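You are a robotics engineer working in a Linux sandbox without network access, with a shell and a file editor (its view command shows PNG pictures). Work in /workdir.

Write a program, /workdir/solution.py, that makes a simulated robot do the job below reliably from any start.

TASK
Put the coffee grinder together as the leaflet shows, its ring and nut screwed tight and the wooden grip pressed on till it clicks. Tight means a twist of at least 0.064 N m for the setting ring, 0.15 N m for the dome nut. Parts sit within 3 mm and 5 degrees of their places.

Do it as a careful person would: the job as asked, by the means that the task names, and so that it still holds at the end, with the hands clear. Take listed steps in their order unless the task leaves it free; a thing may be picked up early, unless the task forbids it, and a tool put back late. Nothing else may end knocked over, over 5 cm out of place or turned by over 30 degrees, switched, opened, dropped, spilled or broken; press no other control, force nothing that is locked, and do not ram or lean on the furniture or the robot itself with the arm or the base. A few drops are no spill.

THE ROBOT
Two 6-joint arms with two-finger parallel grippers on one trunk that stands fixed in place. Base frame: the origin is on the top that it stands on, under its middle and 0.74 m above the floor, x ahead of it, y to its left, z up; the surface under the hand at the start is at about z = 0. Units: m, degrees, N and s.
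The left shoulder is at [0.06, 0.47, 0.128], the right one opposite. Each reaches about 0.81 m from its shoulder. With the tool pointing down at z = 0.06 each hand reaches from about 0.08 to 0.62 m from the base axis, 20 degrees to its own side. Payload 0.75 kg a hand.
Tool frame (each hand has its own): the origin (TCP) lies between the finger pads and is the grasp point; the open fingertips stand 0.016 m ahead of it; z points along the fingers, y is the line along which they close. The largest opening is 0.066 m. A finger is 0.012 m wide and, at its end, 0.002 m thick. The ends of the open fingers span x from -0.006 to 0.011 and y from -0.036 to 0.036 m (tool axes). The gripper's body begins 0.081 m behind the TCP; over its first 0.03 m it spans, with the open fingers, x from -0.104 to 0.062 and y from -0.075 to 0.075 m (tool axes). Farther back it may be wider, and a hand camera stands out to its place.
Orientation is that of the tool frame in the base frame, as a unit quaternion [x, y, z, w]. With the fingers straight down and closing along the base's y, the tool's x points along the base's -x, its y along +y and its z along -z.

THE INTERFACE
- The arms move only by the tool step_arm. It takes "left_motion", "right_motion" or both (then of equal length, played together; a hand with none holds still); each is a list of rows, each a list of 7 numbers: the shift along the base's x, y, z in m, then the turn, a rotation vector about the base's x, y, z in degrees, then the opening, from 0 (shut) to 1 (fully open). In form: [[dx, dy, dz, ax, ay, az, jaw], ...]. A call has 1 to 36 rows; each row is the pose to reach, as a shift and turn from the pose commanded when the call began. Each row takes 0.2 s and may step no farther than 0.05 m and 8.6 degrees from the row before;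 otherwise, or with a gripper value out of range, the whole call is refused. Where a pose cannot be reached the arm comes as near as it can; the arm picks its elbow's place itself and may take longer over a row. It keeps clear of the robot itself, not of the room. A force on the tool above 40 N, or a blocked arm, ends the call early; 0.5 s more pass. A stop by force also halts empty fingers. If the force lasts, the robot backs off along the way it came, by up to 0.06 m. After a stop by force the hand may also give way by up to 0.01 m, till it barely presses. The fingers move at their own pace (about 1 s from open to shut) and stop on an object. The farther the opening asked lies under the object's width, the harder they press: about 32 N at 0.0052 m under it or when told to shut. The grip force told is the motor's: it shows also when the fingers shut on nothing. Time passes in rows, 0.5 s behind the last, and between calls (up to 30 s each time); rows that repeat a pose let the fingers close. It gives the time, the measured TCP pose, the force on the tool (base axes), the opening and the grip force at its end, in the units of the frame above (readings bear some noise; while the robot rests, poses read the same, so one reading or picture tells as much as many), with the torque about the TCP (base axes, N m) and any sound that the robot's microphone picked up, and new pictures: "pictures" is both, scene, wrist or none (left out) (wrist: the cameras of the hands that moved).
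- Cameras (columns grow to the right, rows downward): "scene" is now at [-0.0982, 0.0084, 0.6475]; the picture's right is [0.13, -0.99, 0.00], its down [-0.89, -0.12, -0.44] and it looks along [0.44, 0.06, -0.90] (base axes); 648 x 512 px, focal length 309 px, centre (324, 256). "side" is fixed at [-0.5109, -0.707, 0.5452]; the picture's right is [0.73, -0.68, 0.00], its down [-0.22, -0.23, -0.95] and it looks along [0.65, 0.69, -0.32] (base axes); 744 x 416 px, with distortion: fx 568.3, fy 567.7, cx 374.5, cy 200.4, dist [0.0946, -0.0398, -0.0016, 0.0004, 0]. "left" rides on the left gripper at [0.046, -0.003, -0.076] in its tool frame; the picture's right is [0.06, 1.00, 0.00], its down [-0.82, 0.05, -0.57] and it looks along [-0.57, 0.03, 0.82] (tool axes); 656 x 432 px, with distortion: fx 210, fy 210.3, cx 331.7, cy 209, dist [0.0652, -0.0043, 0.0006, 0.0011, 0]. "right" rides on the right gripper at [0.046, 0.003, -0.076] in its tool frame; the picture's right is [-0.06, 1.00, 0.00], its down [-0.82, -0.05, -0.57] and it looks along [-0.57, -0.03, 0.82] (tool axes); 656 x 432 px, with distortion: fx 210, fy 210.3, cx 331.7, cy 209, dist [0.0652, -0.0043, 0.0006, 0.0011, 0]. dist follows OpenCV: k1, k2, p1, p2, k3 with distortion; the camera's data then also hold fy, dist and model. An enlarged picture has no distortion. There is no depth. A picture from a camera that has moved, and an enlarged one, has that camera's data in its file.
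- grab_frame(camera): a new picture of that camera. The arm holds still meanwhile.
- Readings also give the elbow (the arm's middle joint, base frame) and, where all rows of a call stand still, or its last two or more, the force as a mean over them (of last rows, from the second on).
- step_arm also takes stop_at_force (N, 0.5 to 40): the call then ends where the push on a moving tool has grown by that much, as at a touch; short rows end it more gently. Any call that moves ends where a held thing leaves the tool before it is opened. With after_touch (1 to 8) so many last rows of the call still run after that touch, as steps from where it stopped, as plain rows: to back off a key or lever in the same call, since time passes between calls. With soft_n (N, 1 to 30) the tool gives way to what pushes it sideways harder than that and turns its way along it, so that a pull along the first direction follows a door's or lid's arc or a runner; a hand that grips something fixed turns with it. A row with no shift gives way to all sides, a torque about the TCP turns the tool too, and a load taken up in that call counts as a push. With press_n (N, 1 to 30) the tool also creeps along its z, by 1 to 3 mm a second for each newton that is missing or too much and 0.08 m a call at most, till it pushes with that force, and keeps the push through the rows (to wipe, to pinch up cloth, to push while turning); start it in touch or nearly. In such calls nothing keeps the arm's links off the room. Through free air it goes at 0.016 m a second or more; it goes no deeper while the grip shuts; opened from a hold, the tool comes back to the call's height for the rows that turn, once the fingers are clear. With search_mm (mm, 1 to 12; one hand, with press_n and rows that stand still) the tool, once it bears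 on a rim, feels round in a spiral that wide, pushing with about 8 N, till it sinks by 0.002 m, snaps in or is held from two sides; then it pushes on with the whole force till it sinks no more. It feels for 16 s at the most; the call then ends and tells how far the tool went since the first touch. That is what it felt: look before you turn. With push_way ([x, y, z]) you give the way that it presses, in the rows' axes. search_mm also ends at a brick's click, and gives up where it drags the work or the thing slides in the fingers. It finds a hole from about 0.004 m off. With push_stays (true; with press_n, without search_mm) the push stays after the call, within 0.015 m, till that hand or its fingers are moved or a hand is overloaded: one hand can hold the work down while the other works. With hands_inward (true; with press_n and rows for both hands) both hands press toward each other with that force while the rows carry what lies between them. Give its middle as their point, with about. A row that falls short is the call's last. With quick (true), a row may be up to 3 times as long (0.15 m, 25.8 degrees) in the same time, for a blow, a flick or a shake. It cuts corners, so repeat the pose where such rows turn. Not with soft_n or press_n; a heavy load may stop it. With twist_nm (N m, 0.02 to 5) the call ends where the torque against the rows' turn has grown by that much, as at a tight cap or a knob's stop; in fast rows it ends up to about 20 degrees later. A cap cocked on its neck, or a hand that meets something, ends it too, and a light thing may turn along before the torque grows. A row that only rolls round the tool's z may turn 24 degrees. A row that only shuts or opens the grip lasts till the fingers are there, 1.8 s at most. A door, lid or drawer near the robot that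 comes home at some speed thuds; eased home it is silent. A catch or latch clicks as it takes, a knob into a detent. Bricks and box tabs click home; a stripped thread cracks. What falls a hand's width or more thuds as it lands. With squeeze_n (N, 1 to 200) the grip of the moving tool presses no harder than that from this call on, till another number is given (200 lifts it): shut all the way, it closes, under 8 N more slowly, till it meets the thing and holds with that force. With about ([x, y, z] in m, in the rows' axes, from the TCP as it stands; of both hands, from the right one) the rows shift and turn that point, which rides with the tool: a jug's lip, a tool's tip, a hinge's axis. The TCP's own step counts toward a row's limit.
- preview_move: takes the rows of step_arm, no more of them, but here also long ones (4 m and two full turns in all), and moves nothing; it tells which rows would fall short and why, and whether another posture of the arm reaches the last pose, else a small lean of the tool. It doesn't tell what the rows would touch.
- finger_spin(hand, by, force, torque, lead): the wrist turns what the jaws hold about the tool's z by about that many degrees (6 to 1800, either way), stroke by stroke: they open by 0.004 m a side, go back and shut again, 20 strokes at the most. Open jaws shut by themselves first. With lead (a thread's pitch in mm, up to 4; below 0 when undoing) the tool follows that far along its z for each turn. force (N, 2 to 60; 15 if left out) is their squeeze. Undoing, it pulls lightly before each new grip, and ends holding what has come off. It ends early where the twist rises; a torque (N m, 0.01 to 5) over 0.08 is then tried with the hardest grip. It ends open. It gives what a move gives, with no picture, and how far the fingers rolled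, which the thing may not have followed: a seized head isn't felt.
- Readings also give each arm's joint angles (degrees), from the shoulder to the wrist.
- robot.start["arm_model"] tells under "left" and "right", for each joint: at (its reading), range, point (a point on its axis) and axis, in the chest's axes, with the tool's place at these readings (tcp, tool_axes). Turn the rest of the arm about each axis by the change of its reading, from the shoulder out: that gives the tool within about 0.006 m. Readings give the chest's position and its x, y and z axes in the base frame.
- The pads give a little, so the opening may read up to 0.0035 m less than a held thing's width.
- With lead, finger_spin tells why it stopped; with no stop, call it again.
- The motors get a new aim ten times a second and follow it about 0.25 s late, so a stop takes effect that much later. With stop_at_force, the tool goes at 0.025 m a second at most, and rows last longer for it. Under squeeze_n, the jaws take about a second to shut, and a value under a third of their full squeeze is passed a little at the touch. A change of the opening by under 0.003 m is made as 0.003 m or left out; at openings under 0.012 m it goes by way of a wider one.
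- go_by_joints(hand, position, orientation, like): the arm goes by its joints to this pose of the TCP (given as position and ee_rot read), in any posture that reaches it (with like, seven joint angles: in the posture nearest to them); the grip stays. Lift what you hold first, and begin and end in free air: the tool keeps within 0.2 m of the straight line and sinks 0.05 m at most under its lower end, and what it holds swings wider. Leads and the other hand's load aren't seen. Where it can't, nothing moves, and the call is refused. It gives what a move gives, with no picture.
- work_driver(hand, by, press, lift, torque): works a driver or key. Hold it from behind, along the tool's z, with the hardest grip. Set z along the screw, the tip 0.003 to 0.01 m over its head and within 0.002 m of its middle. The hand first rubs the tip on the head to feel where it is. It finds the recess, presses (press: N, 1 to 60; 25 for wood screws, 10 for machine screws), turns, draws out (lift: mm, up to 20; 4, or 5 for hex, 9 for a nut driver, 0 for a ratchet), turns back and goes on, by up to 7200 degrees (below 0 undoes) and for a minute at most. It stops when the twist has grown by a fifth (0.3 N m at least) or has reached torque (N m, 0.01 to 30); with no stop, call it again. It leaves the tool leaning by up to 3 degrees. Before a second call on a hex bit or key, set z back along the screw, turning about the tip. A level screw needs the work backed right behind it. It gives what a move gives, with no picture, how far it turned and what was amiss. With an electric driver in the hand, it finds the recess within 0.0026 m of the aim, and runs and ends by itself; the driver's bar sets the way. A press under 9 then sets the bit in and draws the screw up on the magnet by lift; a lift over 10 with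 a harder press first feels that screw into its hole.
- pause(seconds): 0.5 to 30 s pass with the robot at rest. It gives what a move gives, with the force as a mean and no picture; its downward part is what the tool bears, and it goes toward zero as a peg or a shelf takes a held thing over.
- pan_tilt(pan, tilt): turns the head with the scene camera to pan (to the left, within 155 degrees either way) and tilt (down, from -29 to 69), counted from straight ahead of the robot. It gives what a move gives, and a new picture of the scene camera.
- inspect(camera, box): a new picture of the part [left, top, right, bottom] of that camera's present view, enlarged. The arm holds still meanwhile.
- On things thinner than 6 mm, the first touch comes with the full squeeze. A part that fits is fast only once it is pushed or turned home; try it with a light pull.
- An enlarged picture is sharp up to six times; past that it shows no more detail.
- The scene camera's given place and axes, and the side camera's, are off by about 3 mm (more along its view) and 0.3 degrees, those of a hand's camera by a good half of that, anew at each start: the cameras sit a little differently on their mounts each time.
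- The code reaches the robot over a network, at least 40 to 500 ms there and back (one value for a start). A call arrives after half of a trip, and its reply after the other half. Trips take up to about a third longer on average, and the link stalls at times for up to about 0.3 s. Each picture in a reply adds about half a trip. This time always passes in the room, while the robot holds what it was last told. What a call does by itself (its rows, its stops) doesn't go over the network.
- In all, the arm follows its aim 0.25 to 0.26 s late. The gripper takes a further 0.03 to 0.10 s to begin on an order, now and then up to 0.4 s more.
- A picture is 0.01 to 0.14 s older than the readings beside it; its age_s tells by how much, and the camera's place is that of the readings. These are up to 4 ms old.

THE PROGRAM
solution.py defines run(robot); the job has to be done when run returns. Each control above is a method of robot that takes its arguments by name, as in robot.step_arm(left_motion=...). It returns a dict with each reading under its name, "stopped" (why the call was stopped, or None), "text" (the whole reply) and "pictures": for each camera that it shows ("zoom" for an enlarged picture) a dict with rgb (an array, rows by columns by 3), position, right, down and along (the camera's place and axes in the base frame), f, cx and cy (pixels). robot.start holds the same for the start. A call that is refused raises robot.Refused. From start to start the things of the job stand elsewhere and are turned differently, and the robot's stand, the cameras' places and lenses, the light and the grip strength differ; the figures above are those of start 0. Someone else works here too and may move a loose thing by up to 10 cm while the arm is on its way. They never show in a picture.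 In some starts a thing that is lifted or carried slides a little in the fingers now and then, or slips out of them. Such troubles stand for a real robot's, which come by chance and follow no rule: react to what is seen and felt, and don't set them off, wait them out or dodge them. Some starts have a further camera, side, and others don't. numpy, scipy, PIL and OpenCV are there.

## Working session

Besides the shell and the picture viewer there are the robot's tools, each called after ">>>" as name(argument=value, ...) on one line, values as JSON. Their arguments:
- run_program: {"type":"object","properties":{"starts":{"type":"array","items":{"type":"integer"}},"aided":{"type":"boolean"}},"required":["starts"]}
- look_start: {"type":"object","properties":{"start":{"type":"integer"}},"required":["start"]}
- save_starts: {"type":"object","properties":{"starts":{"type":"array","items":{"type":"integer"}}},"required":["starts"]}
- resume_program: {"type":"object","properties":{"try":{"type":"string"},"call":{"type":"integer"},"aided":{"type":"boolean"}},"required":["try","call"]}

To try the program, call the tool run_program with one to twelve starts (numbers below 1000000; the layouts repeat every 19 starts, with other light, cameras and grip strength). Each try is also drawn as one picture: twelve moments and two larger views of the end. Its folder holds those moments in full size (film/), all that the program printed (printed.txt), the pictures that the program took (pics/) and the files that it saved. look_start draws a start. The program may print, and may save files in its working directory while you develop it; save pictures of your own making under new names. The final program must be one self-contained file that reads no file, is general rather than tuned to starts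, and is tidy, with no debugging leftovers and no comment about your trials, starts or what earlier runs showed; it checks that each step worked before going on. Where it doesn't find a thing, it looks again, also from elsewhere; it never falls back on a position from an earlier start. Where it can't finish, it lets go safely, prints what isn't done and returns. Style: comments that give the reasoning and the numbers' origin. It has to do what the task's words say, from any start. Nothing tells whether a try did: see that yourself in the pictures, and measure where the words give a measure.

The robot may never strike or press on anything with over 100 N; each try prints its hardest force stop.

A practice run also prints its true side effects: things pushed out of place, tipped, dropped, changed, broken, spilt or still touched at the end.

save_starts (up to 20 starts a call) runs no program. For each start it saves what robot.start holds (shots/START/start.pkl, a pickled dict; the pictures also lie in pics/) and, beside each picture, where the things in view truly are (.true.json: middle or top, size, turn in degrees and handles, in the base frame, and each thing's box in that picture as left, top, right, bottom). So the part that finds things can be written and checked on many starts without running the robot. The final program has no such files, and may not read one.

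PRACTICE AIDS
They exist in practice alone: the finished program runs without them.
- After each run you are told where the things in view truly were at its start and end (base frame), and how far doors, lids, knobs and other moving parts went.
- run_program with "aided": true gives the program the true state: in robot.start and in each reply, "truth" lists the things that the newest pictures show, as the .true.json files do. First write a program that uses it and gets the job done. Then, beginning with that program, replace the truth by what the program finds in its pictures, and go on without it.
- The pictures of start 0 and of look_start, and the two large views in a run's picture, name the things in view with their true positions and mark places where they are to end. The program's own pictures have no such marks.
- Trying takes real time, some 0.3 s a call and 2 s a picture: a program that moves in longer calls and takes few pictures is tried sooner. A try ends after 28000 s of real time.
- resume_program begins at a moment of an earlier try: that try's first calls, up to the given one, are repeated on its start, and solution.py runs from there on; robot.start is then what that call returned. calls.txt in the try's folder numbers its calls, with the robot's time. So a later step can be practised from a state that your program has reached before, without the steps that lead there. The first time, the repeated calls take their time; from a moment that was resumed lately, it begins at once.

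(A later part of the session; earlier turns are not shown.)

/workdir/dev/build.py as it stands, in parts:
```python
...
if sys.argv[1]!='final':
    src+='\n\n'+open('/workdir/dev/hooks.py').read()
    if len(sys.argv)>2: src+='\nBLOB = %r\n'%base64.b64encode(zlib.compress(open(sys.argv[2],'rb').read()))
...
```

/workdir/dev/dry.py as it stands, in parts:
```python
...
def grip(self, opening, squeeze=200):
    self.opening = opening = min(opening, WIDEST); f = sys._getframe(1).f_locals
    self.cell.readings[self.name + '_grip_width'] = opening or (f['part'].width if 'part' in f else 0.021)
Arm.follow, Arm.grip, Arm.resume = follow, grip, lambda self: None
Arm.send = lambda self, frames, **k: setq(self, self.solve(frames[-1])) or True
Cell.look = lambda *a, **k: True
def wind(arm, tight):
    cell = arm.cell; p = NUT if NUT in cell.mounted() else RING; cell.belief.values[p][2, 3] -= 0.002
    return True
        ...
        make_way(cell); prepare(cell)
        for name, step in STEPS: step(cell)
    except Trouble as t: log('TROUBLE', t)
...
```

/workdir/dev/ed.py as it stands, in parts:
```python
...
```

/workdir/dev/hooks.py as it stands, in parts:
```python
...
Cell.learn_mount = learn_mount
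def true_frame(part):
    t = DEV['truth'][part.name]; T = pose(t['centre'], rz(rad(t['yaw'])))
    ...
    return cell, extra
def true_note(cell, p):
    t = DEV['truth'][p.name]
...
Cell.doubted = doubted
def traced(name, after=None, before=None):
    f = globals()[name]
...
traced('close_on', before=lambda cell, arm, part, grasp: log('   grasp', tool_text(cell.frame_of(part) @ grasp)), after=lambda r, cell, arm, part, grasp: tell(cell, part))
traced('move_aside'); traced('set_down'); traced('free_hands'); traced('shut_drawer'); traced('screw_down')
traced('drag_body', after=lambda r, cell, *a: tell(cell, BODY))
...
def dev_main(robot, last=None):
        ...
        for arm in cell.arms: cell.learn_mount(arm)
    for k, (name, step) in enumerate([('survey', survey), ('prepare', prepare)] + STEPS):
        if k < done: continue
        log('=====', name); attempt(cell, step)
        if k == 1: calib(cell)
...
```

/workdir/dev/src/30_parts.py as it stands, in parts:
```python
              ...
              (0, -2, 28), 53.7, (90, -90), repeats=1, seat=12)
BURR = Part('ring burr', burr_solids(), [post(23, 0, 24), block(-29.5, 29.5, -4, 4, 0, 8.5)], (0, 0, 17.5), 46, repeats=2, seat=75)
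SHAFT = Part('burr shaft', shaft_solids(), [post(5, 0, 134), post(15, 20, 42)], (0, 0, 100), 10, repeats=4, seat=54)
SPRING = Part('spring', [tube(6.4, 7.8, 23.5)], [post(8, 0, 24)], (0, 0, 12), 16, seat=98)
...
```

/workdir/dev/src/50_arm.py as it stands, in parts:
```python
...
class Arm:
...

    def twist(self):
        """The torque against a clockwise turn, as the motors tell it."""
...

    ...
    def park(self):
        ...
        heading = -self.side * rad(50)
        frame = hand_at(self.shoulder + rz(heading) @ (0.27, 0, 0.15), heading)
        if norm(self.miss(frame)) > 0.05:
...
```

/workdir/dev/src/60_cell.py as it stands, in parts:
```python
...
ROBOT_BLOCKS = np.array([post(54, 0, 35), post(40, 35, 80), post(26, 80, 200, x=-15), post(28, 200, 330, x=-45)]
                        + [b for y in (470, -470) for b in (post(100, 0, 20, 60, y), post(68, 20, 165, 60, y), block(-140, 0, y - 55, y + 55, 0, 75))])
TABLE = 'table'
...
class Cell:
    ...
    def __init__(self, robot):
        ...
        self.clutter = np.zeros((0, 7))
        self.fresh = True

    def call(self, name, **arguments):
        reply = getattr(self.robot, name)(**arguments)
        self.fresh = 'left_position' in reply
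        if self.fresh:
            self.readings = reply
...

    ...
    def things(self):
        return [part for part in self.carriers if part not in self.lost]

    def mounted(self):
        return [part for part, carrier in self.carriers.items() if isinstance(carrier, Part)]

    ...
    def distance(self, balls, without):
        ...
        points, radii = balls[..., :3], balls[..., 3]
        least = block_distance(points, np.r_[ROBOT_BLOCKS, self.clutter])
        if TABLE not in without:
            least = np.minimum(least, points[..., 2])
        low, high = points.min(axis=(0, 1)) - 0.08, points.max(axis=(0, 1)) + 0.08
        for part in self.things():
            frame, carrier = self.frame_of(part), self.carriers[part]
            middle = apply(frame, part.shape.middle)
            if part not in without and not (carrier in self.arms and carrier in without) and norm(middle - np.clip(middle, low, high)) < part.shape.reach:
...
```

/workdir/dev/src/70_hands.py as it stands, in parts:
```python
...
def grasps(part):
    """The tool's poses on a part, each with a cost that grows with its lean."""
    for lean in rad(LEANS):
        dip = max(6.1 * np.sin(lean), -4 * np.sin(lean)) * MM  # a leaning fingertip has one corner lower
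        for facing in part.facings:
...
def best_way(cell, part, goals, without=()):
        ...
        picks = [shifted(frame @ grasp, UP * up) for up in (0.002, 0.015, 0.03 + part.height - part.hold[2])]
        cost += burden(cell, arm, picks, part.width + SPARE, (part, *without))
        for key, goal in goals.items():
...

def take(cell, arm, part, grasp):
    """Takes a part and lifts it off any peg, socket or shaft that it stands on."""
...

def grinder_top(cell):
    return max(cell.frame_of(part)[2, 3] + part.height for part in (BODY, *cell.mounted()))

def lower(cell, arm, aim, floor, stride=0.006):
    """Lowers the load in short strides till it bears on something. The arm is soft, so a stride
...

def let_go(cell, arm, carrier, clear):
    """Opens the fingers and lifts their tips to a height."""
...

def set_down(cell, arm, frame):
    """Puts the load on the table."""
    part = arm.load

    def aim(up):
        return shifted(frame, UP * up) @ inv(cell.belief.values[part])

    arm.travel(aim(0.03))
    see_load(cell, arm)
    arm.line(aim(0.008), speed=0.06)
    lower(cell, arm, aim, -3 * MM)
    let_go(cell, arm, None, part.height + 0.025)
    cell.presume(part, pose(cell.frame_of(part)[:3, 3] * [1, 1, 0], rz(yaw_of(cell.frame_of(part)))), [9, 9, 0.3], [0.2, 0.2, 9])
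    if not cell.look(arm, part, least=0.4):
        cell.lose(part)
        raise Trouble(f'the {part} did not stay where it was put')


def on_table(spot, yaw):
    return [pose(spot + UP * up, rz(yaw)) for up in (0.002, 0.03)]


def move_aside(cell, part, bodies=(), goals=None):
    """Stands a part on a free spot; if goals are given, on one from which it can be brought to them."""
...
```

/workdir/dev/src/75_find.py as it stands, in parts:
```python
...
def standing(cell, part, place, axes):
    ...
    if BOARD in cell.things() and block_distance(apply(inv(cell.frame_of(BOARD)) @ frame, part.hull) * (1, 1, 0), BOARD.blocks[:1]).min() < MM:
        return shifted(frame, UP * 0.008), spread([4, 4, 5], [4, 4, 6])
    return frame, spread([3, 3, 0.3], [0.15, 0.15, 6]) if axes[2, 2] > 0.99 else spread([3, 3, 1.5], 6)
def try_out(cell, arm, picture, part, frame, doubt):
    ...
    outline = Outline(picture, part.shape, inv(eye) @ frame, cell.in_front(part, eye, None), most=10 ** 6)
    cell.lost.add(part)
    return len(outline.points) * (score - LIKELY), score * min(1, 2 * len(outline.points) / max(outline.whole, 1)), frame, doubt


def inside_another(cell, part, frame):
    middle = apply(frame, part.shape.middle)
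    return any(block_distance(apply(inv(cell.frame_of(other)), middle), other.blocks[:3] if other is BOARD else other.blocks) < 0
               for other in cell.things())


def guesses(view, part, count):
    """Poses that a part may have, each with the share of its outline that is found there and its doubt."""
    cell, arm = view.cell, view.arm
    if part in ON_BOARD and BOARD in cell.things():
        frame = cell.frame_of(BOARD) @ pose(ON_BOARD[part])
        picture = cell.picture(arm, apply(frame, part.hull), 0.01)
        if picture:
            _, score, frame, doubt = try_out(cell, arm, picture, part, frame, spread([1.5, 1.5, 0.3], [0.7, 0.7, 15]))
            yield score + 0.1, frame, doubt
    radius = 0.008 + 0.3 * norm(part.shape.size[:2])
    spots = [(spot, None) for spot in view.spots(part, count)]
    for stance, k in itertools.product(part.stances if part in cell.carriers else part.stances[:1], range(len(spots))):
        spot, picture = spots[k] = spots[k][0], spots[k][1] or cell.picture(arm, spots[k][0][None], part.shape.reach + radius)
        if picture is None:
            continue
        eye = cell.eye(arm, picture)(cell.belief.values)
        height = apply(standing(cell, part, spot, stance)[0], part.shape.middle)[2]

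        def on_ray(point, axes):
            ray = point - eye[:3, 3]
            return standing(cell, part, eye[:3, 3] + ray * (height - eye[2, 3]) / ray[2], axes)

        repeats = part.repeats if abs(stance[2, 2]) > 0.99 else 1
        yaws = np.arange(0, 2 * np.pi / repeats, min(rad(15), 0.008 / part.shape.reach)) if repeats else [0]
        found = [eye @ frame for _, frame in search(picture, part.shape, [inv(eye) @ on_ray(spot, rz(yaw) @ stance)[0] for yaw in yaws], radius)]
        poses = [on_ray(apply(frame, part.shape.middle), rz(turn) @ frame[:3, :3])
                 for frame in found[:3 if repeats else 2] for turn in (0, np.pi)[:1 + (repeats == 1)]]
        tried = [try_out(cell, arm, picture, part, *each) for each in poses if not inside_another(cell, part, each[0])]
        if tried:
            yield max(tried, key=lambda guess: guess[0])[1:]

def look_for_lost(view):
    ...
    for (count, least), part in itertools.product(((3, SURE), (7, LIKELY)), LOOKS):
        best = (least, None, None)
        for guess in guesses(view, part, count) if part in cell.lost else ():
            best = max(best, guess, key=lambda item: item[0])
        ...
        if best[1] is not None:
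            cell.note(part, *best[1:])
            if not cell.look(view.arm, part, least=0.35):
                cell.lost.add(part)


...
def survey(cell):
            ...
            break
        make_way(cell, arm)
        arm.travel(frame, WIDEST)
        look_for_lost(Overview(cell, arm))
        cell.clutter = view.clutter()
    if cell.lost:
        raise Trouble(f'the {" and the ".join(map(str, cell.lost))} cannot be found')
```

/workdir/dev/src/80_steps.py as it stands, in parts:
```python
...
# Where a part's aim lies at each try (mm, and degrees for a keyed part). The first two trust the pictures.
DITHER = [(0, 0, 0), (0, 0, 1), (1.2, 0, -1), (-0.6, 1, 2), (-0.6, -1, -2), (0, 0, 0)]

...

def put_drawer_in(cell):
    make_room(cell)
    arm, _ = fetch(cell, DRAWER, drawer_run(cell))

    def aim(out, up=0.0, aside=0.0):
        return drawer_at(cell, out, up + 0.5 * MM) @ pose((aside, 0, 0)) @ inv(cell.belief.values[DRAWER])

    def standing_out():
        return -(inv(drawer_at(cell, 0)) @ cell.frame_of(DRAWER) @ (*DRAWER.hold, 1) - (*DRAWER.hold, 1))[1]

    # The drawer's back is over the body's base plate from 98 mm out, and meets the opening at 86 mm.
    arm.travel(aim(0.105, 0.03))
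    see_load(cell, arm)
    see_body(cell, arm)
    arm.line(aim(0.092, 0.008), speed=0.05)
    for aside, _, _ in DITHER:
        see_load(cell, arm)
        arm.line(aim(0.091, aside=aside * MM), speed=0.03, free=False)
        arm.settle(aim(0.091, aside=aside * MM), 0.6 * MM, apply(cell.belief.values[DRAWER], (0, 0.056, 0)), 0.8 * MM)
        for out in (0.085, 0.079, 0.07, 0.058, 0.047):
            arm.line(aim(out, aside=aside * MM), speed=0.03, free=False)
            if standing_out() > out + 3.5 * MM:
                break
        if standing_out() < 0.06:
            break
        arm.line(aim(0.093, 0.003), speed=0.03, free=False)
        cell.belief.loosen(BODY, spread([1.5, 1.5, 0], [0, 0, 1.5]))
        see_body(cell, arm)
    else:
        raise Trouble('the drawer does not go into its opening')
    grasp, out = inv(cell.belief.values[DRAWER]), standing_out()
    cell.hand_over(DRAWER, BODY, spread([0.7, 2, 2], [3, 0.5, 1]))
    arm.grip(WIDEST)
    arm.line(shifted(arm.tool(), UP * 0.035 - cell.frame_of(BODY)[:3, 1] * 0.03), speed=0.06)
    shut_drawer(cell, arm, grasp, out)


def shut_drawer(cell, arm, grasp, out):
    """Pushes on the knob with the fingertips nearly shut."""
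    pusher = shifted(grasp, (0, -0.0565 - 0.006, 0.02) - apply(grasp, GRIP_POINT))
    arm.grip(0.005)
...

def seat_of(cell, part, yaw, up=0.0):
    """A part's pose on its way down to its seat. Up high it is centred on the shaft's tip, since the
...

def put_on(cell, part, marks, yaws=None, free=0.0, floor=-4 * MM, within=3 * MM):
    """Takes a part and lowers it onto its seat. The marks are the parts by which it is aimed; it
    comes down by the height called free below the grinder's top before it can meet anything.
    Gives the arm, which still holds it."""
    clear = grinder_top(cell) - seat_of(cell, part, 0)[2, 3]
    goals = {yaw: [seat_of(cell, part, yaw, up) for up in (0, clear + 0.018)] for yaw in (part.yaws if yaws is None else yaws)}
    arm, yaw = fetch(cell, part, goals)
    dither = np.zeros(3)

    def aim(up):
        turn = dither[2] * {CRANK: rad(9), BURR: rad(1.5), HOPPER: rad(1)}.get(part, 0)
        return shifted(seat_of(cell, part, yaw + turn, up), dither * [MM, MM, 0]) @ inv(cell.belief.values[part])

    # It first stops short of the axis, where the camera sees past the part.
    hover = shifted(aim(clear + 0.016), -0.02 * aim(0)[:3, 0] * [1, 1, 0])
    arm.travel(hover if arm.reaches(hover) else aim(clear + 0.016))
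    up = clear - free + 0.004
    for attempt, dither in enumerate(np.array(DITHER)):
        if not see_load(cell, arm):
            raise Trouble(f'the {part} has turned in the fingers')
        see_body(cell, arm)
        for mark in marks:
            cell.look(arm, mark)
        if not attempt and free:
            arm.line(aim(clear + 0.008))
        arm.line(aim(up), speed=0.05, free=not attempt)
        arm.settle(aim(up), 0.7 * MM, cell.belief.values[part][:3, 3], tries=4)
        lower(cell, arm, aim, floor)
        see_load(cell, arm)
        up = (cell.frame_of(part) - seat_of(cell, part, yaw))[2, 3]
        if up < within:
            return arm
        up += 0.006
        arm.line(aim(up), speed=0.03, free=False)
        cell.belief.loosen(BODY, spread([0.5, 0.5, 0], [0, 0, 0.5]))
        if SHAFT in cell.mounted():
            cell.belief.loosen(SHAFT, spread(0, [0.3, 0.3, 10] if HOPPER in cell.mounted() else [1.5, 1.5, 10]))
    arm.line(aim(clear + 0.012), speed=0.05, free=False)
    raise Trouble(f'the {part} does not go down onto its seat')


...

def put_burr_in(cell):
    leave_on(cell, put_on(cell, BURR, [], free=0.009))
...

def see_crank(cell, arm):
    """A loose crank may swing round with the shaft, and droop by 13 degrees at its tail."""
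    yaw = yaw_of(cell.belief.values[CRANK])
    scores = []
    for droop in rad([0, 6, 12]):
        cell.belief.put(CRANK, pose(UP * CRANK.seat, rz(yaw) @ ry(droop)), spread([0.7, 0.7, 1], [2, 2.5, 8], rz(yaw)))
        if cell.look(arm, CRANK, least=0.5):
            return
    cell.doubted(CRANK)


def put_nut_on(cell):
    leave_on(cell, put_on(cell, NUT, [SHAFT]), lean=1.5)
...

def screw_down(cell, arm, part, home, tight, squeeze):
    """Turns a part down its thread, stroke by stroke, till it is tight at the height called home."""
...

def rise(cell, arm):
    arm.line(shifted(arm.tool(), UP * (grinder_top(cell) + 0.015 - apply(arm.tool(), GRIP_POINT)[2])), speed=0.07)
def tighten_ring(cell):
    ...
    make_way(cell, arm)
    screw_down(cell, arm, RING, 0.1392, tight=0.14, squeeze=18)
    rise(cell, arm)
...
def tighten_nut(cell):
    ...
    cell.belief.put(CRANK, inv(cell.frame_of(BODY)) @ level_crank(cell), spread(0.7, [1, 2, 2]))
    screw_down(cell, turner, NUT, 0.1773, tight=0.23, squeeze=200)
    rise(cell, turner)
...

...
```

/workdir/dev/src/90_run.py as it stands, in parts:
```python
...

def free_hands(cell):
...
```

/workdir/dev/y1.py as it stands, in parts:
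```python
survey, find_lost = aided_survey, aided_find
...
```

```bash
cd /workdir/dev; python3 - <<'E'
from ed import *
# ---- parts
sub('30_parts.py', "(0, 0, 17.5), 46, repeats=2, seat=75)", "(0, 0, 17.5), 46,\n            np.r_[-60:61:15, 120:241:15], repeats=2, seat=75)")
# ---- cell
sub('60_cell.py', "post(68, 20, 165, 60, y)", "post(72, 20, 175, 60, y)")
sub('60_cell.py', "        self.fresh = True\n", "        self.failed = []  # grasps that went wrong, as (part, arm, the tool's axes on the part)\n        self.snaps, self.fresh = 0, True\n")
sub('60_cell.py', "        self.fresh = 'left_position' in reply\n", "        self.snaps += 'snap' in reply['text']\n        self.fresh = 'left_position' in reply\n")
sub('60_cell.py', "return [part for part in self.carriers if part not in self.lost]", "return [part for part, carrier in self.carriers.items() if part not in self.lost and carrier not in self.lost]")
sub('60_cell.py', "return [part for part, carrier in self.carriers.items() if isinstance(carrier, Part)]", "return [part for part in PARTS if self.carriers.get(part) is BODY]")
sub('60_cell.py', "        least = block_distance(points, np.r_[ROBOT_BLOCKS, self.clutter])\n", """        low, high = points.min(axis=(0, 1)) - 0.08, points.max(axis=(0, 1)) + 0.08
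        near = np.all((self.clutter[:, :3] + self.clutter[:, 3:6] > low) & (self.clutter[:, :3] - self.clutter[:, 3:6] < high), axis=1)
        least = block_distance(points, np.r_[ROBOT_BLOCKS, self.clutter[near]])
""")
sub('60_cell.py', """points[..., 2])
        low, high = points.min(axis=(0, 1)) - 0.08, points.max(axis=(0, 1)) + 0.08
""", "points[..., 2])\n")
# ---- arm
sub('50_arm.py', "    def twist(self):", '''    def bears(self):
        """The upward force on the tool."""
        return self.cell.readings[self.name + '_contact_force'][2]

    def twist(self):''')
sub('50_arm.py', "(0.27, 0, 0.15), heading)", "(0.27, 0, 0.17), heading)")
# ---- hands
sub('70_hands.py', "    for lean in rad(LEANS):\n", "    for lean in rad(LEANS[:-1] if part is SHAFT else LEANS):\n")
sub('70_hands.py', "        cost += burden(cell, arm, picks,", "        cost += sum(failure[:2] == (part, arm) and norm(rotvec(failure[2].T @ grasp[:3, :3])) < rad(25) for failure in cell.failed)\n        cost += burden(cell, arm, picks,")
sub('70_hands.py', "    make_way(cell, arm)\n    arm.travel(aim(above + 0.03), part.width + SPARE)\n", """    make_way(cell, arm)
    cell.failed.append((part, arm, grasp[:3, :3]))  # should the part be needed again, another grasp is tried first
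    arm.travel(aim(above + 0.03), part.width + SPARE)
    cell.belief.loosen(part, spread([1.5, 1.5, 0], [0, 0, 2 if part is BODY else 7]))
""")
cut('70_hands.py', "def lower(", "def let_go(", '''def lower(cell, arm, aim, floor):
    """Lowers the load in short strides till it bears on something. The arm is soft, so a stride
    presses with a few newtons only; in free air it trails by up to 4 mm and reads up to 4 N.
    aim(up) is the tool's pose with the load that high over its place. Gives the height reached."""
    def height():
        return (arm.tool() @ cell.belief.values[arm.load] - aim(0) @ cell.belief.values[arm.load])[2, 3]

    up = height()
    while up > floor:
        up = max(up - 0.005, floor)
        arm.line(aim(up), speed=0.03, free=False)
        if height() - up > 0.005 or height() - up > 0.002 and arm.bears() > 6.5:
            break
    return height()


''')
cut('70_hands.py', "def set_down(", "def on_table(", '''def set_down(cell, arm, frame):
    """Puts the load on the table, or the shaft, which can't stand by itself, into its socket."""
    part = arm.load
    deep = 0.02 * (part is SHAFT)

    def aim(up):
        return shifted(frame, UP * up) @ inv(cell.belief.values[part])

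    arm.travel(aim(deep + 0.03))
    see_load(cell, arm)
    arm.line(aim(deep + 0.008), speed=0.06)
    if deep:
        arm.settle(aim(deep + 0.008), MM, cell.belief.values[part][:3, 3])
    lower(cell, arm, aim, -3 * MM)
    let_go(cell, arm, None, frame[2, 3] + part.height + 0.025)
    now = cell.frame_of(part)
    cell.presume(part, pose((*now[:2, 3], frame[2, 3]), rz(yaw_of(now))), [9, 9, 0.3], [0.2, 0.2, 9])
    if not cell.look(arm, part, least=0.4):
        cell.lose(part)
        raise Trouble(f'the {part} did not stay where it was put')


''')
# ---- finder
sub('75_find.py', "yield score + 0.1, frame, doubt", "yield score + 0.2, frame, doubt")
sub('75_find.py', "spread([4, 4, 5], [4, 4, 6])", "spread([4, 4, 5], [8, 8, 6])")
sub('75_find.py', "        tried = [try_out(", """        if part is CRANK:  # across the board's edge or its rails, it slopes
            poses += [(nudged(frame, np.r_[0, 0, 0.005, frame[:3, 1] * slope], apply(frame, part.shape.middle)), doubt)
                      for frame, doubt in poses[:2] if frame[2, 3] > 0.005 for slope in rad([-14, 14])]
        tried = [try_out(""")
sub('75_find.py', """        best = (least, None, None)
""", """        best, before = (least, None, None), cell.belief.values.get(part)
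""")
sub('75_find.py', """            cell.note(part, *best[1:])
""", """            cell.note(part, *best[1:])
            if part is BODY and before is not None and before[:3, 0] @ best[1][:3, 0] < 0:
                turn_round(cell)
""")
sub('75_find.py', """                cell.lost.add(part)


def vantage_points""", '''                cell.lost.add(part)
        if part in cell.lost and before is not None:
            cell.belief.values[part] = before


def turn_round(cell):
    cell.belief.derive(BODY, lambda values: values[BODY] @ pose(axes=rz(np.pi)))


def tell_front(cell):
    """The body's outline is nearly the same from the front and from behind. Colour tells them apart:
    the opening shows the black base plate, where the back wall is as brown as the corners."""
    def views():
        yield None
        options = []
        for arm, side, skew, lean in itertools.product(cell.arms, (1, -1), rad([0, 25, -25, 50, -50]), rad([15, 0, 30, -15])):
            facing = side * np.pi / 2 + skew
            frame = cell.frame_of(BODY) @ hand_at(rz(facing) @ (-0.11, 0, 0.13), facing, lean)
            options.append((burden(cell, arm, [frame, shifted(frame, -UP * 0.015)], WIDEST) + abs(skew), arm, frame))
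        for cost, arm, frame in sorted(options, key=lambda option: option[0])[:6:2]:
            if cost < np.inf:
                make_way(cell, arm)
                arm.travel(frame, WIDEST)
                see_body(cell, arm)
                yield arm

    for arm in views():
        body, eye = cell.frame_of(BODY), cell.eye(arm)(cell.belief.values)
        toward = unit(apply(inv(body), eye[:3, 3]) - (0, 0, 0.02))
        side = np.sign(toward[1])
        points = np.array([(x, side * 48.5, z) for x in (-38, 38, -12, -6, 0, 6, 12) for z in (17, 20, 23)]) * MM
        hidden = np.any([shape.hides(inv(frame)[:3, 3], apply(inv(frame) @ inv(eye) @ body, points))
                         for shape, frame in cell.in_front(BODY, eye, None) + [(BODY.shape, inv(eye) @ body)]], axis=0)
        picture = abs(toward[1]) > 0.3 and not hidden[6:].any() and not hidden[:6].all() and cell.picture(arm, apply(body, points), 0.01)
        if picture:
            pixels = picture.pixels(apply(inv(eye) @ body, points))
            warmth = cv2.remap(np.log(cv2.blur(picture.rgb, (5, 5)) + np.float32(8)) @ TONES[0], pixels[None].astype(np.float32), None, cv2.INTER_LINEAR)[0]
            colder = np.median(warmth[:6][~hidden[:6]]) - np.median(warmth[6:])
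            if not 0.12 < colder < 0.25:
                return turn_round(cell) if (colder > 0.2) != (side < 0) else None
    raise Trouble("the body's front cannot be seen")


def vantage_points''')
# ---- steps
cut('80_steps.py', "def put_drawer_in(", "def shut_drawer(", '''def put_drawer_in(cell):
    """The opening is only 1.4 mm wider than the drawer. So the drawer goes in askew, one corner
    first, is pushed against that side of the opening, and is straightened there."""
    if DRAWER in cell.mounted():
        return shut_drawer(cell)
    tell_front(cell)
    make_room(cell)
    arm, _ = fetch(cell, DRAWER, drawer_run(cell))
    back = pose((0, 0.0566, 0))

    def aim(out, up=0.0, aside=0.0, skew=0.0):
        return drawer_at(cell, out, up) @ back @ pose((aside, 0, 0), rz(skew)) @ inv(back) @ inv(cell.belief.values[DRAWER])

    def standing_out():
        return (DRAWER.hold - apply(inv(drawer_at(cell, 0)) @ cell.frame_of(DRAWER), DRAWER.hold))[1]

    # The drawer's back is over the body's base plate from 98 mm out, and meets the opening at 86 mm.
    arm.travel(aim(0.105, 0.03))
    hold_fast(cell, arm)
    see_body(cell, arm)
    arm.line(aim(0.094, 0.008), speed=0.05)
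    for side, further in ((1, 0), (-1, 0), (1, 1.5 * MM), (-1, 1.5 * MM)):
        hold_fast(cell, arm)
        skew, off = side * rad(8), side * (2.5 * MM + further)
        arm.line(aim(0.093, 0.5 * MM, -off, skew), speed=0.03, free=False)
        arm.settle(aim(0.093, 0.5 * MM, -off, skew), MM, (cell.belief.values[DRAWER] @ back)[:3, 3], 0.8 * MM, tries=3)
        for way in ((0.086, 0, -off, skew), (0.086, 0, off, skew), (0.084, 0, off, skew / 4), (0.078, 0, off / 2), (0.07, 0), (0.058, 0), (0.047, 0)):
            arm.line(aim(*way), speed=0.025, free=False)
            if standing_out() > way[0] + 0.006:
                break
        if standing_out() < 0.066:
            break
        arm.line(aim(0.094, 0.003), speed=0.03, free=False)
        cell.belief.loosen(BODY, spread([1.5, 1.5, 0], [0, 0, 1.5]))
        see_body(cell, arm)
    else:
        raise Trouble('the drawer does not go into its opening')
    out = standing_out()
    cell.hand_over(DRAWER, BODY, spread(1, 1))
    cell.belief.put(DRAWER, inv(cell.frame_of(BODY)) @ drawer_at(cell, out), spread([0.6, 2, 1], [3, 0.5, 1]))
    arm.grip(WIDEST)
    arm.line(shifted(arm.tool(), UP * 0.035 - cell.frame_of(BODY)[:3, 1] * 0.03), speed=0.06)
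    shut_drawer(cell)


''')
cut('80_steps.py', "def shut_drawer(", "def seat_of(", '''def shut_drawer(cell):
    """Pushes on the knob with the fingertips nearly shut."""
    def standing_out():
        return -(inv(drawer_at(cell, 0)) @ cell.frame_of(DRAWER))[1, 3]

    options = []
    for arm, facing, lean in itertools.product(cell.arms, DRAWER.facings, rad(LEANS)):
        pusher = hand_at(np.array([0, -0.0625, 0.02]), facing, lean)
        frames = [drawer_at(cell, out, up) @ pusher for out, up in ((0, 0), (standing_out() + 0.01, 0), (standing_out() + 0.01, 0.03))]
        options.append((burden(cell, arm, frames, 0.005, (DRAWER,)) + abs(lean) + norm(gap(arm.tool(), frames[2])[3:]) / 2, arm, pusher))
    cost, arm, pusher = min(options, key=lambda option: option[0])
    if cost == np.inf:
        raise Trouble('no hand can shut the drawer')
    make_way(cell, arm)
    arm.travel(drawer_at(cell, standing_out() + 0.012, 0.035) @ pusher, 0.005)
    arm.line(drawer_at(cell, standing_out() + 0.012) @ pusher, speed=0.06)
    for out in (0.025, 0.01, *np.arange(0.002, -0.012, -0.003)):
        if out < standing_out():
            arm.line(drawer_at(cell, out) @ pusher, speed=0.04, free=False)
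            if arm.miss(drawer_at(cell, out) @ pusher) @ cell.frame_of(BODY)[:3, 1] < (-0.0035 if out < 0 else -0.008):
                break
    out = max(-(inv(drawer_at(cell, 0) @ pusher) @ arm.tool())[:3, 3] @ pusher[1, :3], 0)
    arm.line(drawer_at(cell, out + 0.012) @ pusher)
    arm.opening = WIDEST
    arm.line(drawer_at(cell, out + 0.04, 0.035) @ pusher)
    cell.belief.loosen(BODY, spread([1, 3, 0], [0, 0, 1.5], cell.frame_of(BODY)))
    cell.belief.put(DRAWER, inv(cell.frame_of(BODY)) @ drawer_at(cell, out), spread([0.6, 1.5, 0.3], 0.4))
    see_body(cell, arm)
    cell.look(arm, DRAWER)
    if standing_out() > 2.2 * MM:
        raise Trouble('the drawer is not shut')


''')
sub('80_steps.py', "def put_drawer_in(", '''def hold_fast(cell, arm):
    if not see_load(cell, arm):
        raise Trouble(f'the {arm.load} has turned in the fingers')


def put_drawer_in(''')
cut('80_steps.py', "def put_on(", "def put_burr_in(", '''def put_on(cell, part, marks, yaws=None, free=0.0, floor=-4 * MM, within=3 * MM):
    """Takes a part and lowers it onto its seat. The marks are the parts by which it is aimed; it
    comes down by the height called free below the grinder's top before it can meet anything.
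    Gives the arm, which still holds it."""
    clear = grinder_top(cell) - seat_of(cell, part, 0)[2, 3]
    goals = {yaw: [seat_of(cell, part, yaw, up) for up in (0, clear + 0.018)] for yaw in (part.yaws if yaws is None else yaws)}
    arm, yaw = fetch(cell, part, goals)
    play = {CRANK: rad(9), BURR: rad(2), HOPPER: rad(1.5)}.get(part, 0)

    def aim(up, stray=(0, 0, 0)):
        stray = dither + stray
        return shifted(seat_of(cell, part, yaw + stray[2] * play, up), stray * [MM, MM, 0]) @ inv(cell.belief.values[part])

    def feel_around(up, radius):
        ring = [(radius * np.cos(angle), radius * np.sin(angle), radius * np.sin(2 * angle) / 2) for angle in np.linspace(0, 2 * np.pi, 13)]
        arm.follow([arm.joints_for(aim(up, stray)) for stray in ring], free=False)

    # It first stops short of the axis, where the camera sees past the part.
    dither = np.zeros(3)
    hover = shifted(aim(clear + 0.016), -0.02 * aim(0)[:3, 0] * [1, 1, 0])
    arm.travel(hover if arm.reaches(hover) else aim(clear + 0.016))
    up = clear - free + 0.004
    for attempt, dither in enumerate(np.array(DITHER)):
        hold_fast(cell, arm)
        see_body(cell, arm)
        for mark in marks:
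            cell.look(arm, mark)
        if part is SHAFT:  # the hand's camera looks along it and can't tell well how it hangs
            cell.look(None, SHAFT)
        if not attempt and free:
            arm.line(aim(clear + 0.008))
        arm.line(aim(up), speed=0.05, free=not attempt)
        arm.settle(aim(up), 0.7 * MM, cell.belief.values[part][:3, 3], tries=4)
        up = lower(cell, arm, aim, floor)
        for radius in (1.6, 2.6):
            if up > within and part is not SHAFT:
                feel_around(up - 3 * MM, radius)
                up = lower(cell, arm, aim, floor)
        see_load(cell, arm)
        up = (cell.frame_of(part) - seat_of(cell, part, yaw))[2, 3]
        if up < within:
            return arm
        up += 0.006
        arm.line(aim(up), speed=0.03, free=False)
        cell.belief.loosen(BODY, spread([0.5, 0.5, 0], [0, 0, 0.5]))
        if SHAFT in cell.mounted():
            cell.belief.loosen(SHAFT, spread(0, [0.3, 0.3, 10] if HOPPER in cell.mounted() else [1.5, 1.5, 10]))
        if part is GRIP:
            see_crank(cell, arm)
    raise Trouble(f'the {part} does not go down onto its seat')


def leave_on(cell, arm, shift=0.6, lean=0.6):
    """Lets a part go on its seat, which centres it to within so many mm and degrees, and sees that it stays."""
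    part = arm.load
    let_go(cell, arm, BODY, max(grinder_top(cell), cell.frame_of(part)[2, 3] + part.height) + 0.012)
    seat = seat_of(cell, GRIP, 0, MM) if part is GRIP else cell.frame_of(BODY) @ pose(UP * part.seat, rz(yaw_of(cell.belief.values[part])))
    cell.belief.put(part, inv(cell.frame_of(BODY)) @ seat, spread([shift, shift, 0.7], [lean, lean, 3]))
    if not cell.look(arm, part, least=0.35) and not cell.look(None, part, least=0.35):
        cell.lose(part)
        raise Trouble(f'the {part} is not on its seat')


''')
sub('80_steps.py', "[(0, 0, 0), (0, 0, 1), (1.2, 0, -1), (-0.6, 1, 2), (-0.6, -1, -2), (0, 0, 0)]", "[(0, 0, 0), (0, 0, 0), (1.5, 0, -1.5), (-0.8, 1.3, 1.5), (-0.8, -1.3, 3)]")
cut('80_steps.py', "def see_crank(", "def put_nut_on(", '''def see_crank(cell, arm):
    """The crank may swing round with the shaft. Till the nut is tight it may also droop by 13 degrees."""
    yaw = yaw_of(cell.belief.values[CRANK])
    for droop, swing in ((0, 8), (6, 8), (12, 8), (0, 30), (10, 30)):
        cell.belief.put(CRANK, pose(UP * CRANK.seat, rz(yaw) @ ry(rad(droop))), spread([0.7, 0.7, 1], [2, 2.5, swing], rz(yaw)))
        if cell.look(arm, CRANK, least=0.5):
            return
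    raise Trouble('the crank is not seen on the shaft')


''')
cut('80_steps.py', "def screw_down(", "def rise(", '''def screw_down(cell, arm, part, home, pitch, tight, squeeze):
    """Turns a part down its thread, stroke by stroke, till it is tight near the height called home."""
    def aim(up, roll=-STROKE):
        return on_axis(arm, apply(cell.frame_of(part), part.hold + UP * up), roll)

    arm.travel(aim(grinder_top(cell) + 0.012 - cell.frame_of(part)[2, 3]), part.width + LOOSE)
    see_body(cell, arm)
    cell.look(arm, part)
    for _ in range(14):
        arm.line(aim(0), speed=0.05)
        arm.settle(aim(0), MM, (0, 0, GRIP_POINT[2]), MM, tries=4)
        arm.grip(0, squeeze)
        if abs(arm.width() - part.width + 1.5 * MM) > 4 * MM:
            raise Trouble(f'the fingers missed the {part}')
        arm.send([shifted(arm.command, -UP * 3 * MM)])  # the thread draws the part down
        is_tight = wind(arm, tight)
        height = max(cell.belief.values[part][2, 3] - pitch * (arm.roll() + STROKE) / (2 * np.pi), home)
        arm.grip(part.width + LOOSE)
        arm.resume()
        arm.follow(arm.between([arm.joints(), arm.joints_for(aim(MM, arm.roll() if is_tight else -STROKE))]))
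        cell.belief.put(part, pose(UP * height), spread([0.4, 0.4, 0.7], 0.5))
        cell.look(arm, part, least=0.35)
        if is_tight and cell.belief.values[part][2, 3] < (home + part.seat) / 2:
            cell.belief.put(part, pose(UP * home), spread([0.5, 0.5, 0.4], 0.4))
            return
        if is_tight:
            arm.follow(arm.between([arm.joints(), arm.joints_for(aim(MM))]))
    raise Trouble(f'the {part} does not come tight')


''')
sub('80_steps.py', "RING, 0.1392, tight=0.14", "RING, 0.1392, 1.5 * MM, tight=0.14")
sub('80_steps.py', "NUT, 0.1773, tight=0.23", "NUT, 0.1773, MM, tight=0.23")
cut('80_steps.py', "STEPS = [", None, '''# The wooden grip

def swing_crank(cell, yaw):
    """Turns the crank to a direction on the body by its nut; clockwise only, which can't loosen that."""
    arm = nearest_arm(cell)

    def aim(up, roll):
        return on_axis(arm, apply(cell.frame_of(NUT), NUT.hold + UP * up), roll)

    for _ in range(5):
        before = cell.belief.values[CRANK]
        angle = (yaw_of(before) - yaw + rad(3)) % (2 * np.pi) - rad(3)
        if angle < rad(3):
            return
        angle = min(angle, 2 * STROKE)
        make_way(cell, arm)
        arm.travel(aim(0.05, -angle / 2), NUT.width + LOOSE)
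        see_body(cell, arm)
        cell.look(arm, NUT)
        arm.line(aim(0, -angle / 2), speed=0.05)
        arm.settle(aim(0, -angle / 2), MM, (0, 0, GRIP_POINT[2]), MM, tries=4)
        arm.grip(0, 15)
        arm.send([arm.command @ pose(axes=rz(each)) for each in angle * (1 - np.cos(np.linspace(0, np.pi, 4 + int(angle / rad(5))))) / 2])
        arm.grip(NUT.width + LOOSE)
        arm.line(aim(0.05, arm.roll()), speed=0.07)
        cell.belief.values[CRANK] = pose(axes=rz(-angle)) @ before
        if GRIP in cell.mounted():
            cell.belief.values[GRIP] = pose(axes=rz(-angle)) @ cell.belief.values[GRIP]
        arm.park()
        see_crank(cell, None)
        if GRIP in cell.mounted():
            cell.belief.put(GRIP, inv(cell.frame_of(BODY)) @ seat_of(cell, GRIP, 0), spread(1, 1))
    raise Trouble('the crank does not stay where it is turned to')


def best_pinch(cell, crank):
    """How a hand can come from the side, with one finger over the grip and one under the crank.
    Gives the cost, the arm and the tool's pose on the crank."""
    options = []
    for arm, skew, side, rise in itertools.product(cell.arms, rad(np.arange(-90, 91, 15)), (1, -1), rad([0, 8])):
        axes = rz(np.pi + skew) @ ry(np.pi / 2 + rise) @ rz(side * np.pi / 2)
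        pinch = pose((TAIL, 0, 0.0225) - axes @ (GRIP_POINT - (0, 0, 0.004)), axes)
        cost = burden(cell, arm, [crank @ backed(pinch, away) for away in (0, 0.025, 0.05)], WIDEST, (CRANK, GRIP))
        options.append((cost + abs(skew) / 3 + 4 * rise, arm, pinch))
    return min(options, key=lambda option: option[0])


def put_grip_on(cell):
    """First the crank is turned, if need be, to where the grip can be put on and pressed."""
    def cost(turn):
        crank = level_crank(cell) @ pose(axes=rz(-turn))
        goals = {yaw: [crank @ pose((TAIL, 0, up), rz(yaw)) for up in (0.008, 0.045)] for yaw in GRIP.yaws}
        pinch = best_pinch(cell, crank)[0]
        return pinch + 1.5 * (turn > 0) + (0 if pinch < np.inf and best_way(cell, GRIP, goals, (CRANK,)) else 3)

    turn = min(rad(np.arange(0, 360, 30)), key=cost) if cost(0) > 1.5 else 0
    swing_crank(cell, yaw_of(cell.belief.values[CRANK]) - turn)
    cell.snaps = 0
    leave_on(cell, put_on(cell, GRIP, [CRANK], floor=-1 * MM, within=4.5 * MM), shift=1, lean=1.5)


def press_grip(cell):
    """The grip and the crank's tail are squeezed together, so that the press doesn't tip the grinder."""
    if cell.snaps:
        return
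    cost, arm, pinch = best_pinch(cell, level_crank(cell))
    if cost == np.inf:
        raise Trouble('no hand can press the grip')
    make_way(cell, arm)
    arm.travel(backed(cell.frame_of(CRANK) @ pinch, 0.05), WIDEST)
    see_crank(cell, arm)
    arm.line(cell.frame_of(CRANK) @ pinch, speed=0.05)
    arm.settle(cell.frame_of(CRANK) @ pinch, 1.5 * MM)
    arm.grip(0)
    arm.send([arm.command] * 3)
    arm.grip(WIDEST)
    arm.line(backed(arm.tool(), 0.05), speed=0.06)
    see_crank(cell, arm)
    cell.belief.put(GRIP, inv(cell.frame_of(BODY)) @ seat_of(cell, GRIP, 0), spread(1, 1))
    if not cell.snaps:
        raise Trouble('the grip has not clicked')


def finish(cell):
    """Turns the crank as in the leaflet's last picture, and sees that the parts which show are in place."""
    swing_crank(cell, 0)
    make_way(cell)
    see_body(cell, None)
    missing = [str(part) for part in (HOPPER, NUT, GRIP) if not cell.look(None, part, least=0.35)]
    if missing:
        raise Trouble(f'the {" and the ".join(missing)} cannot be seen in place')


# Each step with the part that it puts on, if any.
STEPS = [('drawer in', put_drawer_in, None), ('ring burr in', put_burr_in, BURR), ('shaft in', put_shaft_in, SHAFT),
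         ('spring on', put_spring_on, SPRING), ('hopper on', put_hopper_on, HOPPER), ('setting ring on', put_ring_on, RING),
         ('setting ring tight', tighten_ring, None), ('washer on', put_washer_on, WASHER), ('spacer on', put_spacer_on, SPACER),
         ('crank on', put_crank_on, CRANK), ('dome nut on', put_nut_on, NUT), ('dome nut tight', tighten_nut, None),
         ('wooden grip on', put_grip_on, GRIP), ('wooden grip pressed', press_grip, None), ('last check', finish, None)]
''')
cut('90_run.py', "def free_hands(", None, '''def back_off(cell):
    """After trouble: lets go of the grinder, lifts any load clear of it and takes the hands out of the way."""
    for arm in sorted(cell.arms, key=lambda arm: lean_of(arm.tool()), reverse=True):
        arm.resume()
        if arm.load is BODY:
            cell.hand_over(BODY, None, spread(3, 3))
        with contextlib.suppress(Trouble):
            if arm.load:
                lift_clear(cell, arm)
            elif arm.room([arm.joints()])[0] < 0.01:
                arm.grip(max(arm.opening, arm.width() + LOOSE))
                arm.line(backed(arm.tool(), 0.04), speed=0.06)
    make_way(cell)


def put_down(cell):
    """Empties the hands."""
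    for arm in cell.arms:
        if arm.load:
            part = arm.load
            places = [cell.frame_of(BOARD) @ pose(ON_BOARD[SHAFT])] if part is SHAFT else map(pose, free_spots(cell, part))
            frames = (place @ pose(axes=rz(yaw)) for place in places for yaw in np.arange(0, 6, 0.5))
            back = inv(cell.belief.values[part])
            frame = next((frame for frame in frames if burden(
                cell, arm, [shifted(frame, UP * up) @ back for up in (0.003, 0.04)], part.width + LOOSE, (part,)) < 2), None)
            if frame is None:
                raise Trouble(f'there is no place to put the {part} down')
            set_down(cell, arm, frame)


def attempt(cell, step, part=None):
    """Does a step, unless its part is on already. After trouble it sorts things out and begins anew."""
    troubled = False
    for tries_left in range(7, -1, -1):
        try:
            if troubled:
                back_off(cell)
                survey(cell)
                put_down(cell)
            return None if part in cell.mounted() else step(cell)
        except Trouble as trouble:
            print(f'Trouble: {trouble}.')
            troubled = True
            if not tries_left:
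                raise


def run(robot):
    cell, left_to_do = Cell(robot), list(STEPS)
    try:
        for arm in cell.arms:
            cell.learn_mount(arm)
        attempt(cell, survey)
        attempt(cell, prepare)
        while left_to_do:
            attempt(cell, *left_to_do[0][1:])
            del left_to_do[0]
        print('The grinder is put together.')
    except (Trouble, robot.Refused):
        for tidy in (back_off, put_down, make_way):
            with contextlib.suppress(Trouble, robot.Refused):
                tidy(cell)
        print('Not done:', ', '.join(step[0] for step in left_to_do))
''')
cut('70_hands.py', "def take(", "def grinder_top(", '''def lift_clear(cell, arm):
    """Lifts the load off any peg, socket or shaft that it is on."""
    frame = cell.frame_of(arm.load)
    on_grinder = norm((frame - cell.frame_of(BODY))[:2, 3]) < 0.1 and frame[2, 3] > 0.05
    arm.line(shifted(arm.tool(), UP * max(grinder_top(cell) + 0.01 - frame[2, 3] if on_grinder else 0.032, 0)), speed=0.05, free=not on_grinder)


def take(cell, arm, part, grasp):
    close_on(cell, arm, part, grasp)
    lift_clear(cell, arm)
    see_load(cell, arm)


''')
sub('hooks.py', "for k, (name, step) in enumerate([('survey', survey), ('prepare', prepare)] + STEPS):", "for k, (name, step, part) in enumerate([('survey', survey, None), ('prepare', prepare, None)] + STEPS):")
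sub('hooks.py', "attempt(cell, step)", "attempt(cell, step, part)")
sub('hooks.py', "traced('free_hands');", "traced('back_off'); traced('put_down'); traced('tell_front', after=lambda r, cell: tell(cell, BODY)); traced('swing_crank'); traced('survey', after=lambda r, cell: check_found(cell), before=lambda cell: DEV.update(quiet=1));")
cut('hooks.py', "def true_note(", "def traced(", '''def check_found(cell):
    DEV['quiet'] = 0
    for p in cell.things():
        t = DEV['truth'].get(p.name)
        if t and cell.carriers[p] is None:
            f, F = cell.frame_of(p), true_frame(p); dy = deg(wrap(yaw_of(f) - yaw_of(F), 2 * np.pi / p.repeats)) if p.repeats else 0
            if norm((f - F)[:2, 3]) > 0.012 or abs(dy) > 6 or t['tilt'] > 3: tell(cell, p)
''')
sub('dry.py', "for name, step in STEPS: step(cell)", "for name, step, part in STEPS: step(cell)")
sub('dry.py', "Cell.look = lambda *a, **k: True", """Cell.look = lambda *a, **k: True
tell_front = lambda cell: None
def see_crank(cell, arm): cell.belief.put(CRANK, pose(UP * CRANK.seat, rz(yaw_of(cell.belief.values[CRANK]))), spread(1, 1))""")
sub('dry.py', "    self.cell.readings[self.name + '_grip_width'] = opening or", "    if 'pinch' in f: self.cell.snaps = 1\n    self.cell.readings[self.name + '_grip_width'] = opening or")
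sub('dry.py', "def true_frame(", "traced('best_pinch', lambda r, cell, f: '-' if r[0] == np.inf else f'p{r[1].name[0]}{r[0]:.1f}')\ndef true_frame(")
open('y1.py','w').write('run = guarded(dev_main)\n')
E
(timeout 550 python3 dry.py 0 1 2 3 4 5 6 7 8 > d1.txt 2>&1 &  timeout 550 python3 dry.py 9 10 11 12 13 14 15 16 17 18 > d2.txt 2>&1; wait); cat d1.txt d2.txt
```

```text
0 (0.35,0.11,-63) body:l0 DRAG(0.33,0.07,-43) drawer:l-15 burr:l-15 shaft:r30 spring:r30 hopper:l30 ring:l-15 washer:l15 spacer:r45 hr-70 hr-80 - - crank:l30 nut:l0 hr-80 pr0.1 grip:l30 pr0.1 | 507s cpu 14
1 (0.33,0.19,117) body:l0 DRAG(0.29,0.05,157) drawer:l-15 ASIDE(0.14,0.20,180) drawer:l30 burr:l0 shaft:r15 spring:r15 hopper:l30 ring:r30 washer:r15 spacer:l-30 hr-80 - - hr-80 crank:r15 nut:l15 hr-80 pr0.1 grip:r-30 pr0.1 | 590s cpu 18
2 (0.28,0.04,-51) body:l0 DRAG(0.27,0.05,-151) drawer:l15 burr:l0 shaft:r15 spring:r15 hopper:l0 ring:r-30 washer:r15 spacer:l0 hr-80 - - - crank:r-15 nut:r15 hr-80 pr0.1 grip:r15 pr0.1 | 559s cpu 13
3 (0.22,0.13,-86) body:l0 DRAG(0.21,0.11,-166) drawer:l0 ASIDE(0.20,0.30,-150) drawer:l30 burr:l-30 shaft:r30 spring:r30 hopper:l0 ring:l0 washer:r30 spacer:r45 hr-80 - - - crank:r-15 nut:r30 hr-80 pr0.0 grip:r-15 pr0.0 | 552s cpu 13
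4 (0.37,0.14,-82) crank:l0 ASIDE(0.38,0.56,-150) spacer:l-15 ASIDE(0.14,0.08,90) body:l0 DRAG(0.27,0.05,178) drawer:l-15 burr:l0 shaft:r15 spring:l0 hopper:l0 ring:l0 washer:r15 spacer:l30 hr-80 - - - crank:l-30 nut:l15 hr-80 pr0.1 grip:r15 pr0.1 | 579s cpu 24
5 (0.32,0.03,-7) body:l0 DRAG(0.23,0.03,153) drawer:l-15 burr:l0 shaft:r15 spring:r15 hopper:l0 [tight 3 close_on] [tight 2 put_on] ring:r-30 washer:r15 spacer:r15 hr-80 - - hr-70 crank:r0 nut:l0 hr-70 pr0.2 grip:l-30 pr0.2 | 590s cpu 16
6 (0.27,0.02,-100) body:l0 DRAG(0.23,0.03,-160) drawer:l15 burr:l-30 shaft:r15 spring:r15 hopper:l0 ring:l0 washer:r15 spacer:r15 hr-80 - - - crank:r0 nut:r15 hr-80 pr0.0 grip:r15 pr0.0 | 545s cpu 14
7 (0.26,0.13,-19) drawer:l-15 burr:l0 shaft:r30 spring:l0 hopper:l30 ring:l0 washer:l45 spacer:l0 hr-80 hr-80 - - crank:r0 ASIDE(0.20,-0.12,60) crank:l0 nut:l30 hr-80 pr0.3 grip:r45 pr0.3 | 531s cpu 10
8 (0.33,0.09,-15) body:l0 DRAG(0.31,0.09,-35) drawer:l-15 burr:l0 shaft:r30 spring:l15 hopper:l0 ring:r30 washer:l15 spacer:r30 hr-80 - - hr-80 crank:l0 nut:r30 hr-80 pr0.2 grip:l15 pr0.2 | 535s cpu 10
9 (0.32,0.08,-84) body:l0 DRAG(0.33,0.09,-124) drawer:l-15 burr:l0 shaft:r30 spring:l15 hopper:l0 ring:l30 washer:l30 spacer:r30 hr-80 - - hr-70 crank:l15 nut:r30 hr-80 pr0.2 grip:l15 pr0.2 | 542s cpu 12
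10 (0.14,0.24,68) crank:r0 ASIDE(0.10,-0.22,-30) nut:l-15 ASIDE(0.14,-0.02,90) body:l0 DRAG(0.21,0.09,88) drawer:l-15 burr:l0 shaft:l30 spring:l0 hopper:l0 ring:l0 washer:l0 spacer:l0 hr-80 - - - crank:r30 nut:r30 TROUBLE the right hand finds no free way | 429s cpu 11
11 (0.29,0.05,8) spacer:r15 ASIDE(0.16,-0.08,90) TROUBLE neither hand can move the grounds drawer | 69s cpu 13
12 (0.20,0.16,-178) body:l0 DRAG(0.21,0.13,-178) drawer:l-15 burr:l0 shaft:r30 spring:l0 hopper:l0 ring:l15 washer:l45 spacer:l0 hr-80 - - - crank:r-15 nut:l0 hr-80 pr0.1 grip:l0 pr0.1 | 531s cpu 9
13 (0.33,0.20,119) body:l0 DRAG(0.21,0.15,99) drawer:l-15 burr:l0 shaft:l15 spring:l0 hopper:l0 ring:l0 washer:l0 spacer:l15 hr-80 - - - crank:r30 nut:l30 hr-80 pr0.0 grip:r15 pr0.0 | 514s cpu 11
14 (0.18,0.10,118) ring:l0 ASIDE(0.36,-0.02,-60) body:l0 DRAG(0.21,0.09,118) drawer:l-15 burr:l0 shaft:r30 spring:l0 hopper:l0 ring:l0 washer:l15 spacer:l15 hr-80 - - - crank:r15 nut:l0 hr-80 pr0.0 grip:l0 pr0.0 | 512s cpu 10
15 (0.20,0.21,178) spring:l-15 ASIDE(0.14,0.02,-150) ring:r15 ASIDE(0.28,-0.04,-120) body:l0 DRAG(0.21,0.13,178) drawer:l30 burr:l0 shaft:r30 spring:l-15 hopper:l15 TROUBLE the left hand finds no free way | 289s cpu 12
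16 (0.20,-0.01,126) body:l0 DRAG(0.21,-0.03,146) drawer:l-15 burr:l0 shaft:r15 spring:r0 hopper:r30 ring:l15 washer:r0 spacer:r0 hr-80 hl-80 - hr-70 crank:r0 nut:r0 hl-80 pl0.0 grip:r15 pl0.0 | 534s cpu 11
17 (0.40,0.33,-29) burr:l-30 ASIDE(0.08,0.16,-30) hopper:l45 ASIDE(0.08,-0.18,-150) ring:r-15 ASIDE(0.14,-0.04,60) body:l0 DRAG(0.21,0.07,-169) drawer:l30 burr:l30 shaft:r15 spring:l0 hopper:r-30 ASIDE(0.10,-0.16,-150) hopper:l45 ring:r30 washer:r15 spacer:l0 hr-80 - - - crank:r15 nut:l0 hr-80 pr0.0 grip:l-30 pr0.0 | 689s cpu 30
18 (0.31,0.08,34) body:l0 DRAG(0.29,0.05,-26) drawer:l45 ASIDE(0.12,0.14,60) drawer:r30 burr:l0 shaft:r15 spring:r15 hopper:l15 ring:l0 washer:r15 spacer:r15 hr-80 hr-80 - - crank:r15 nut:r15 hr-80 pr0.1 grip:r15 pr0.1 | 578s cpu 16
```

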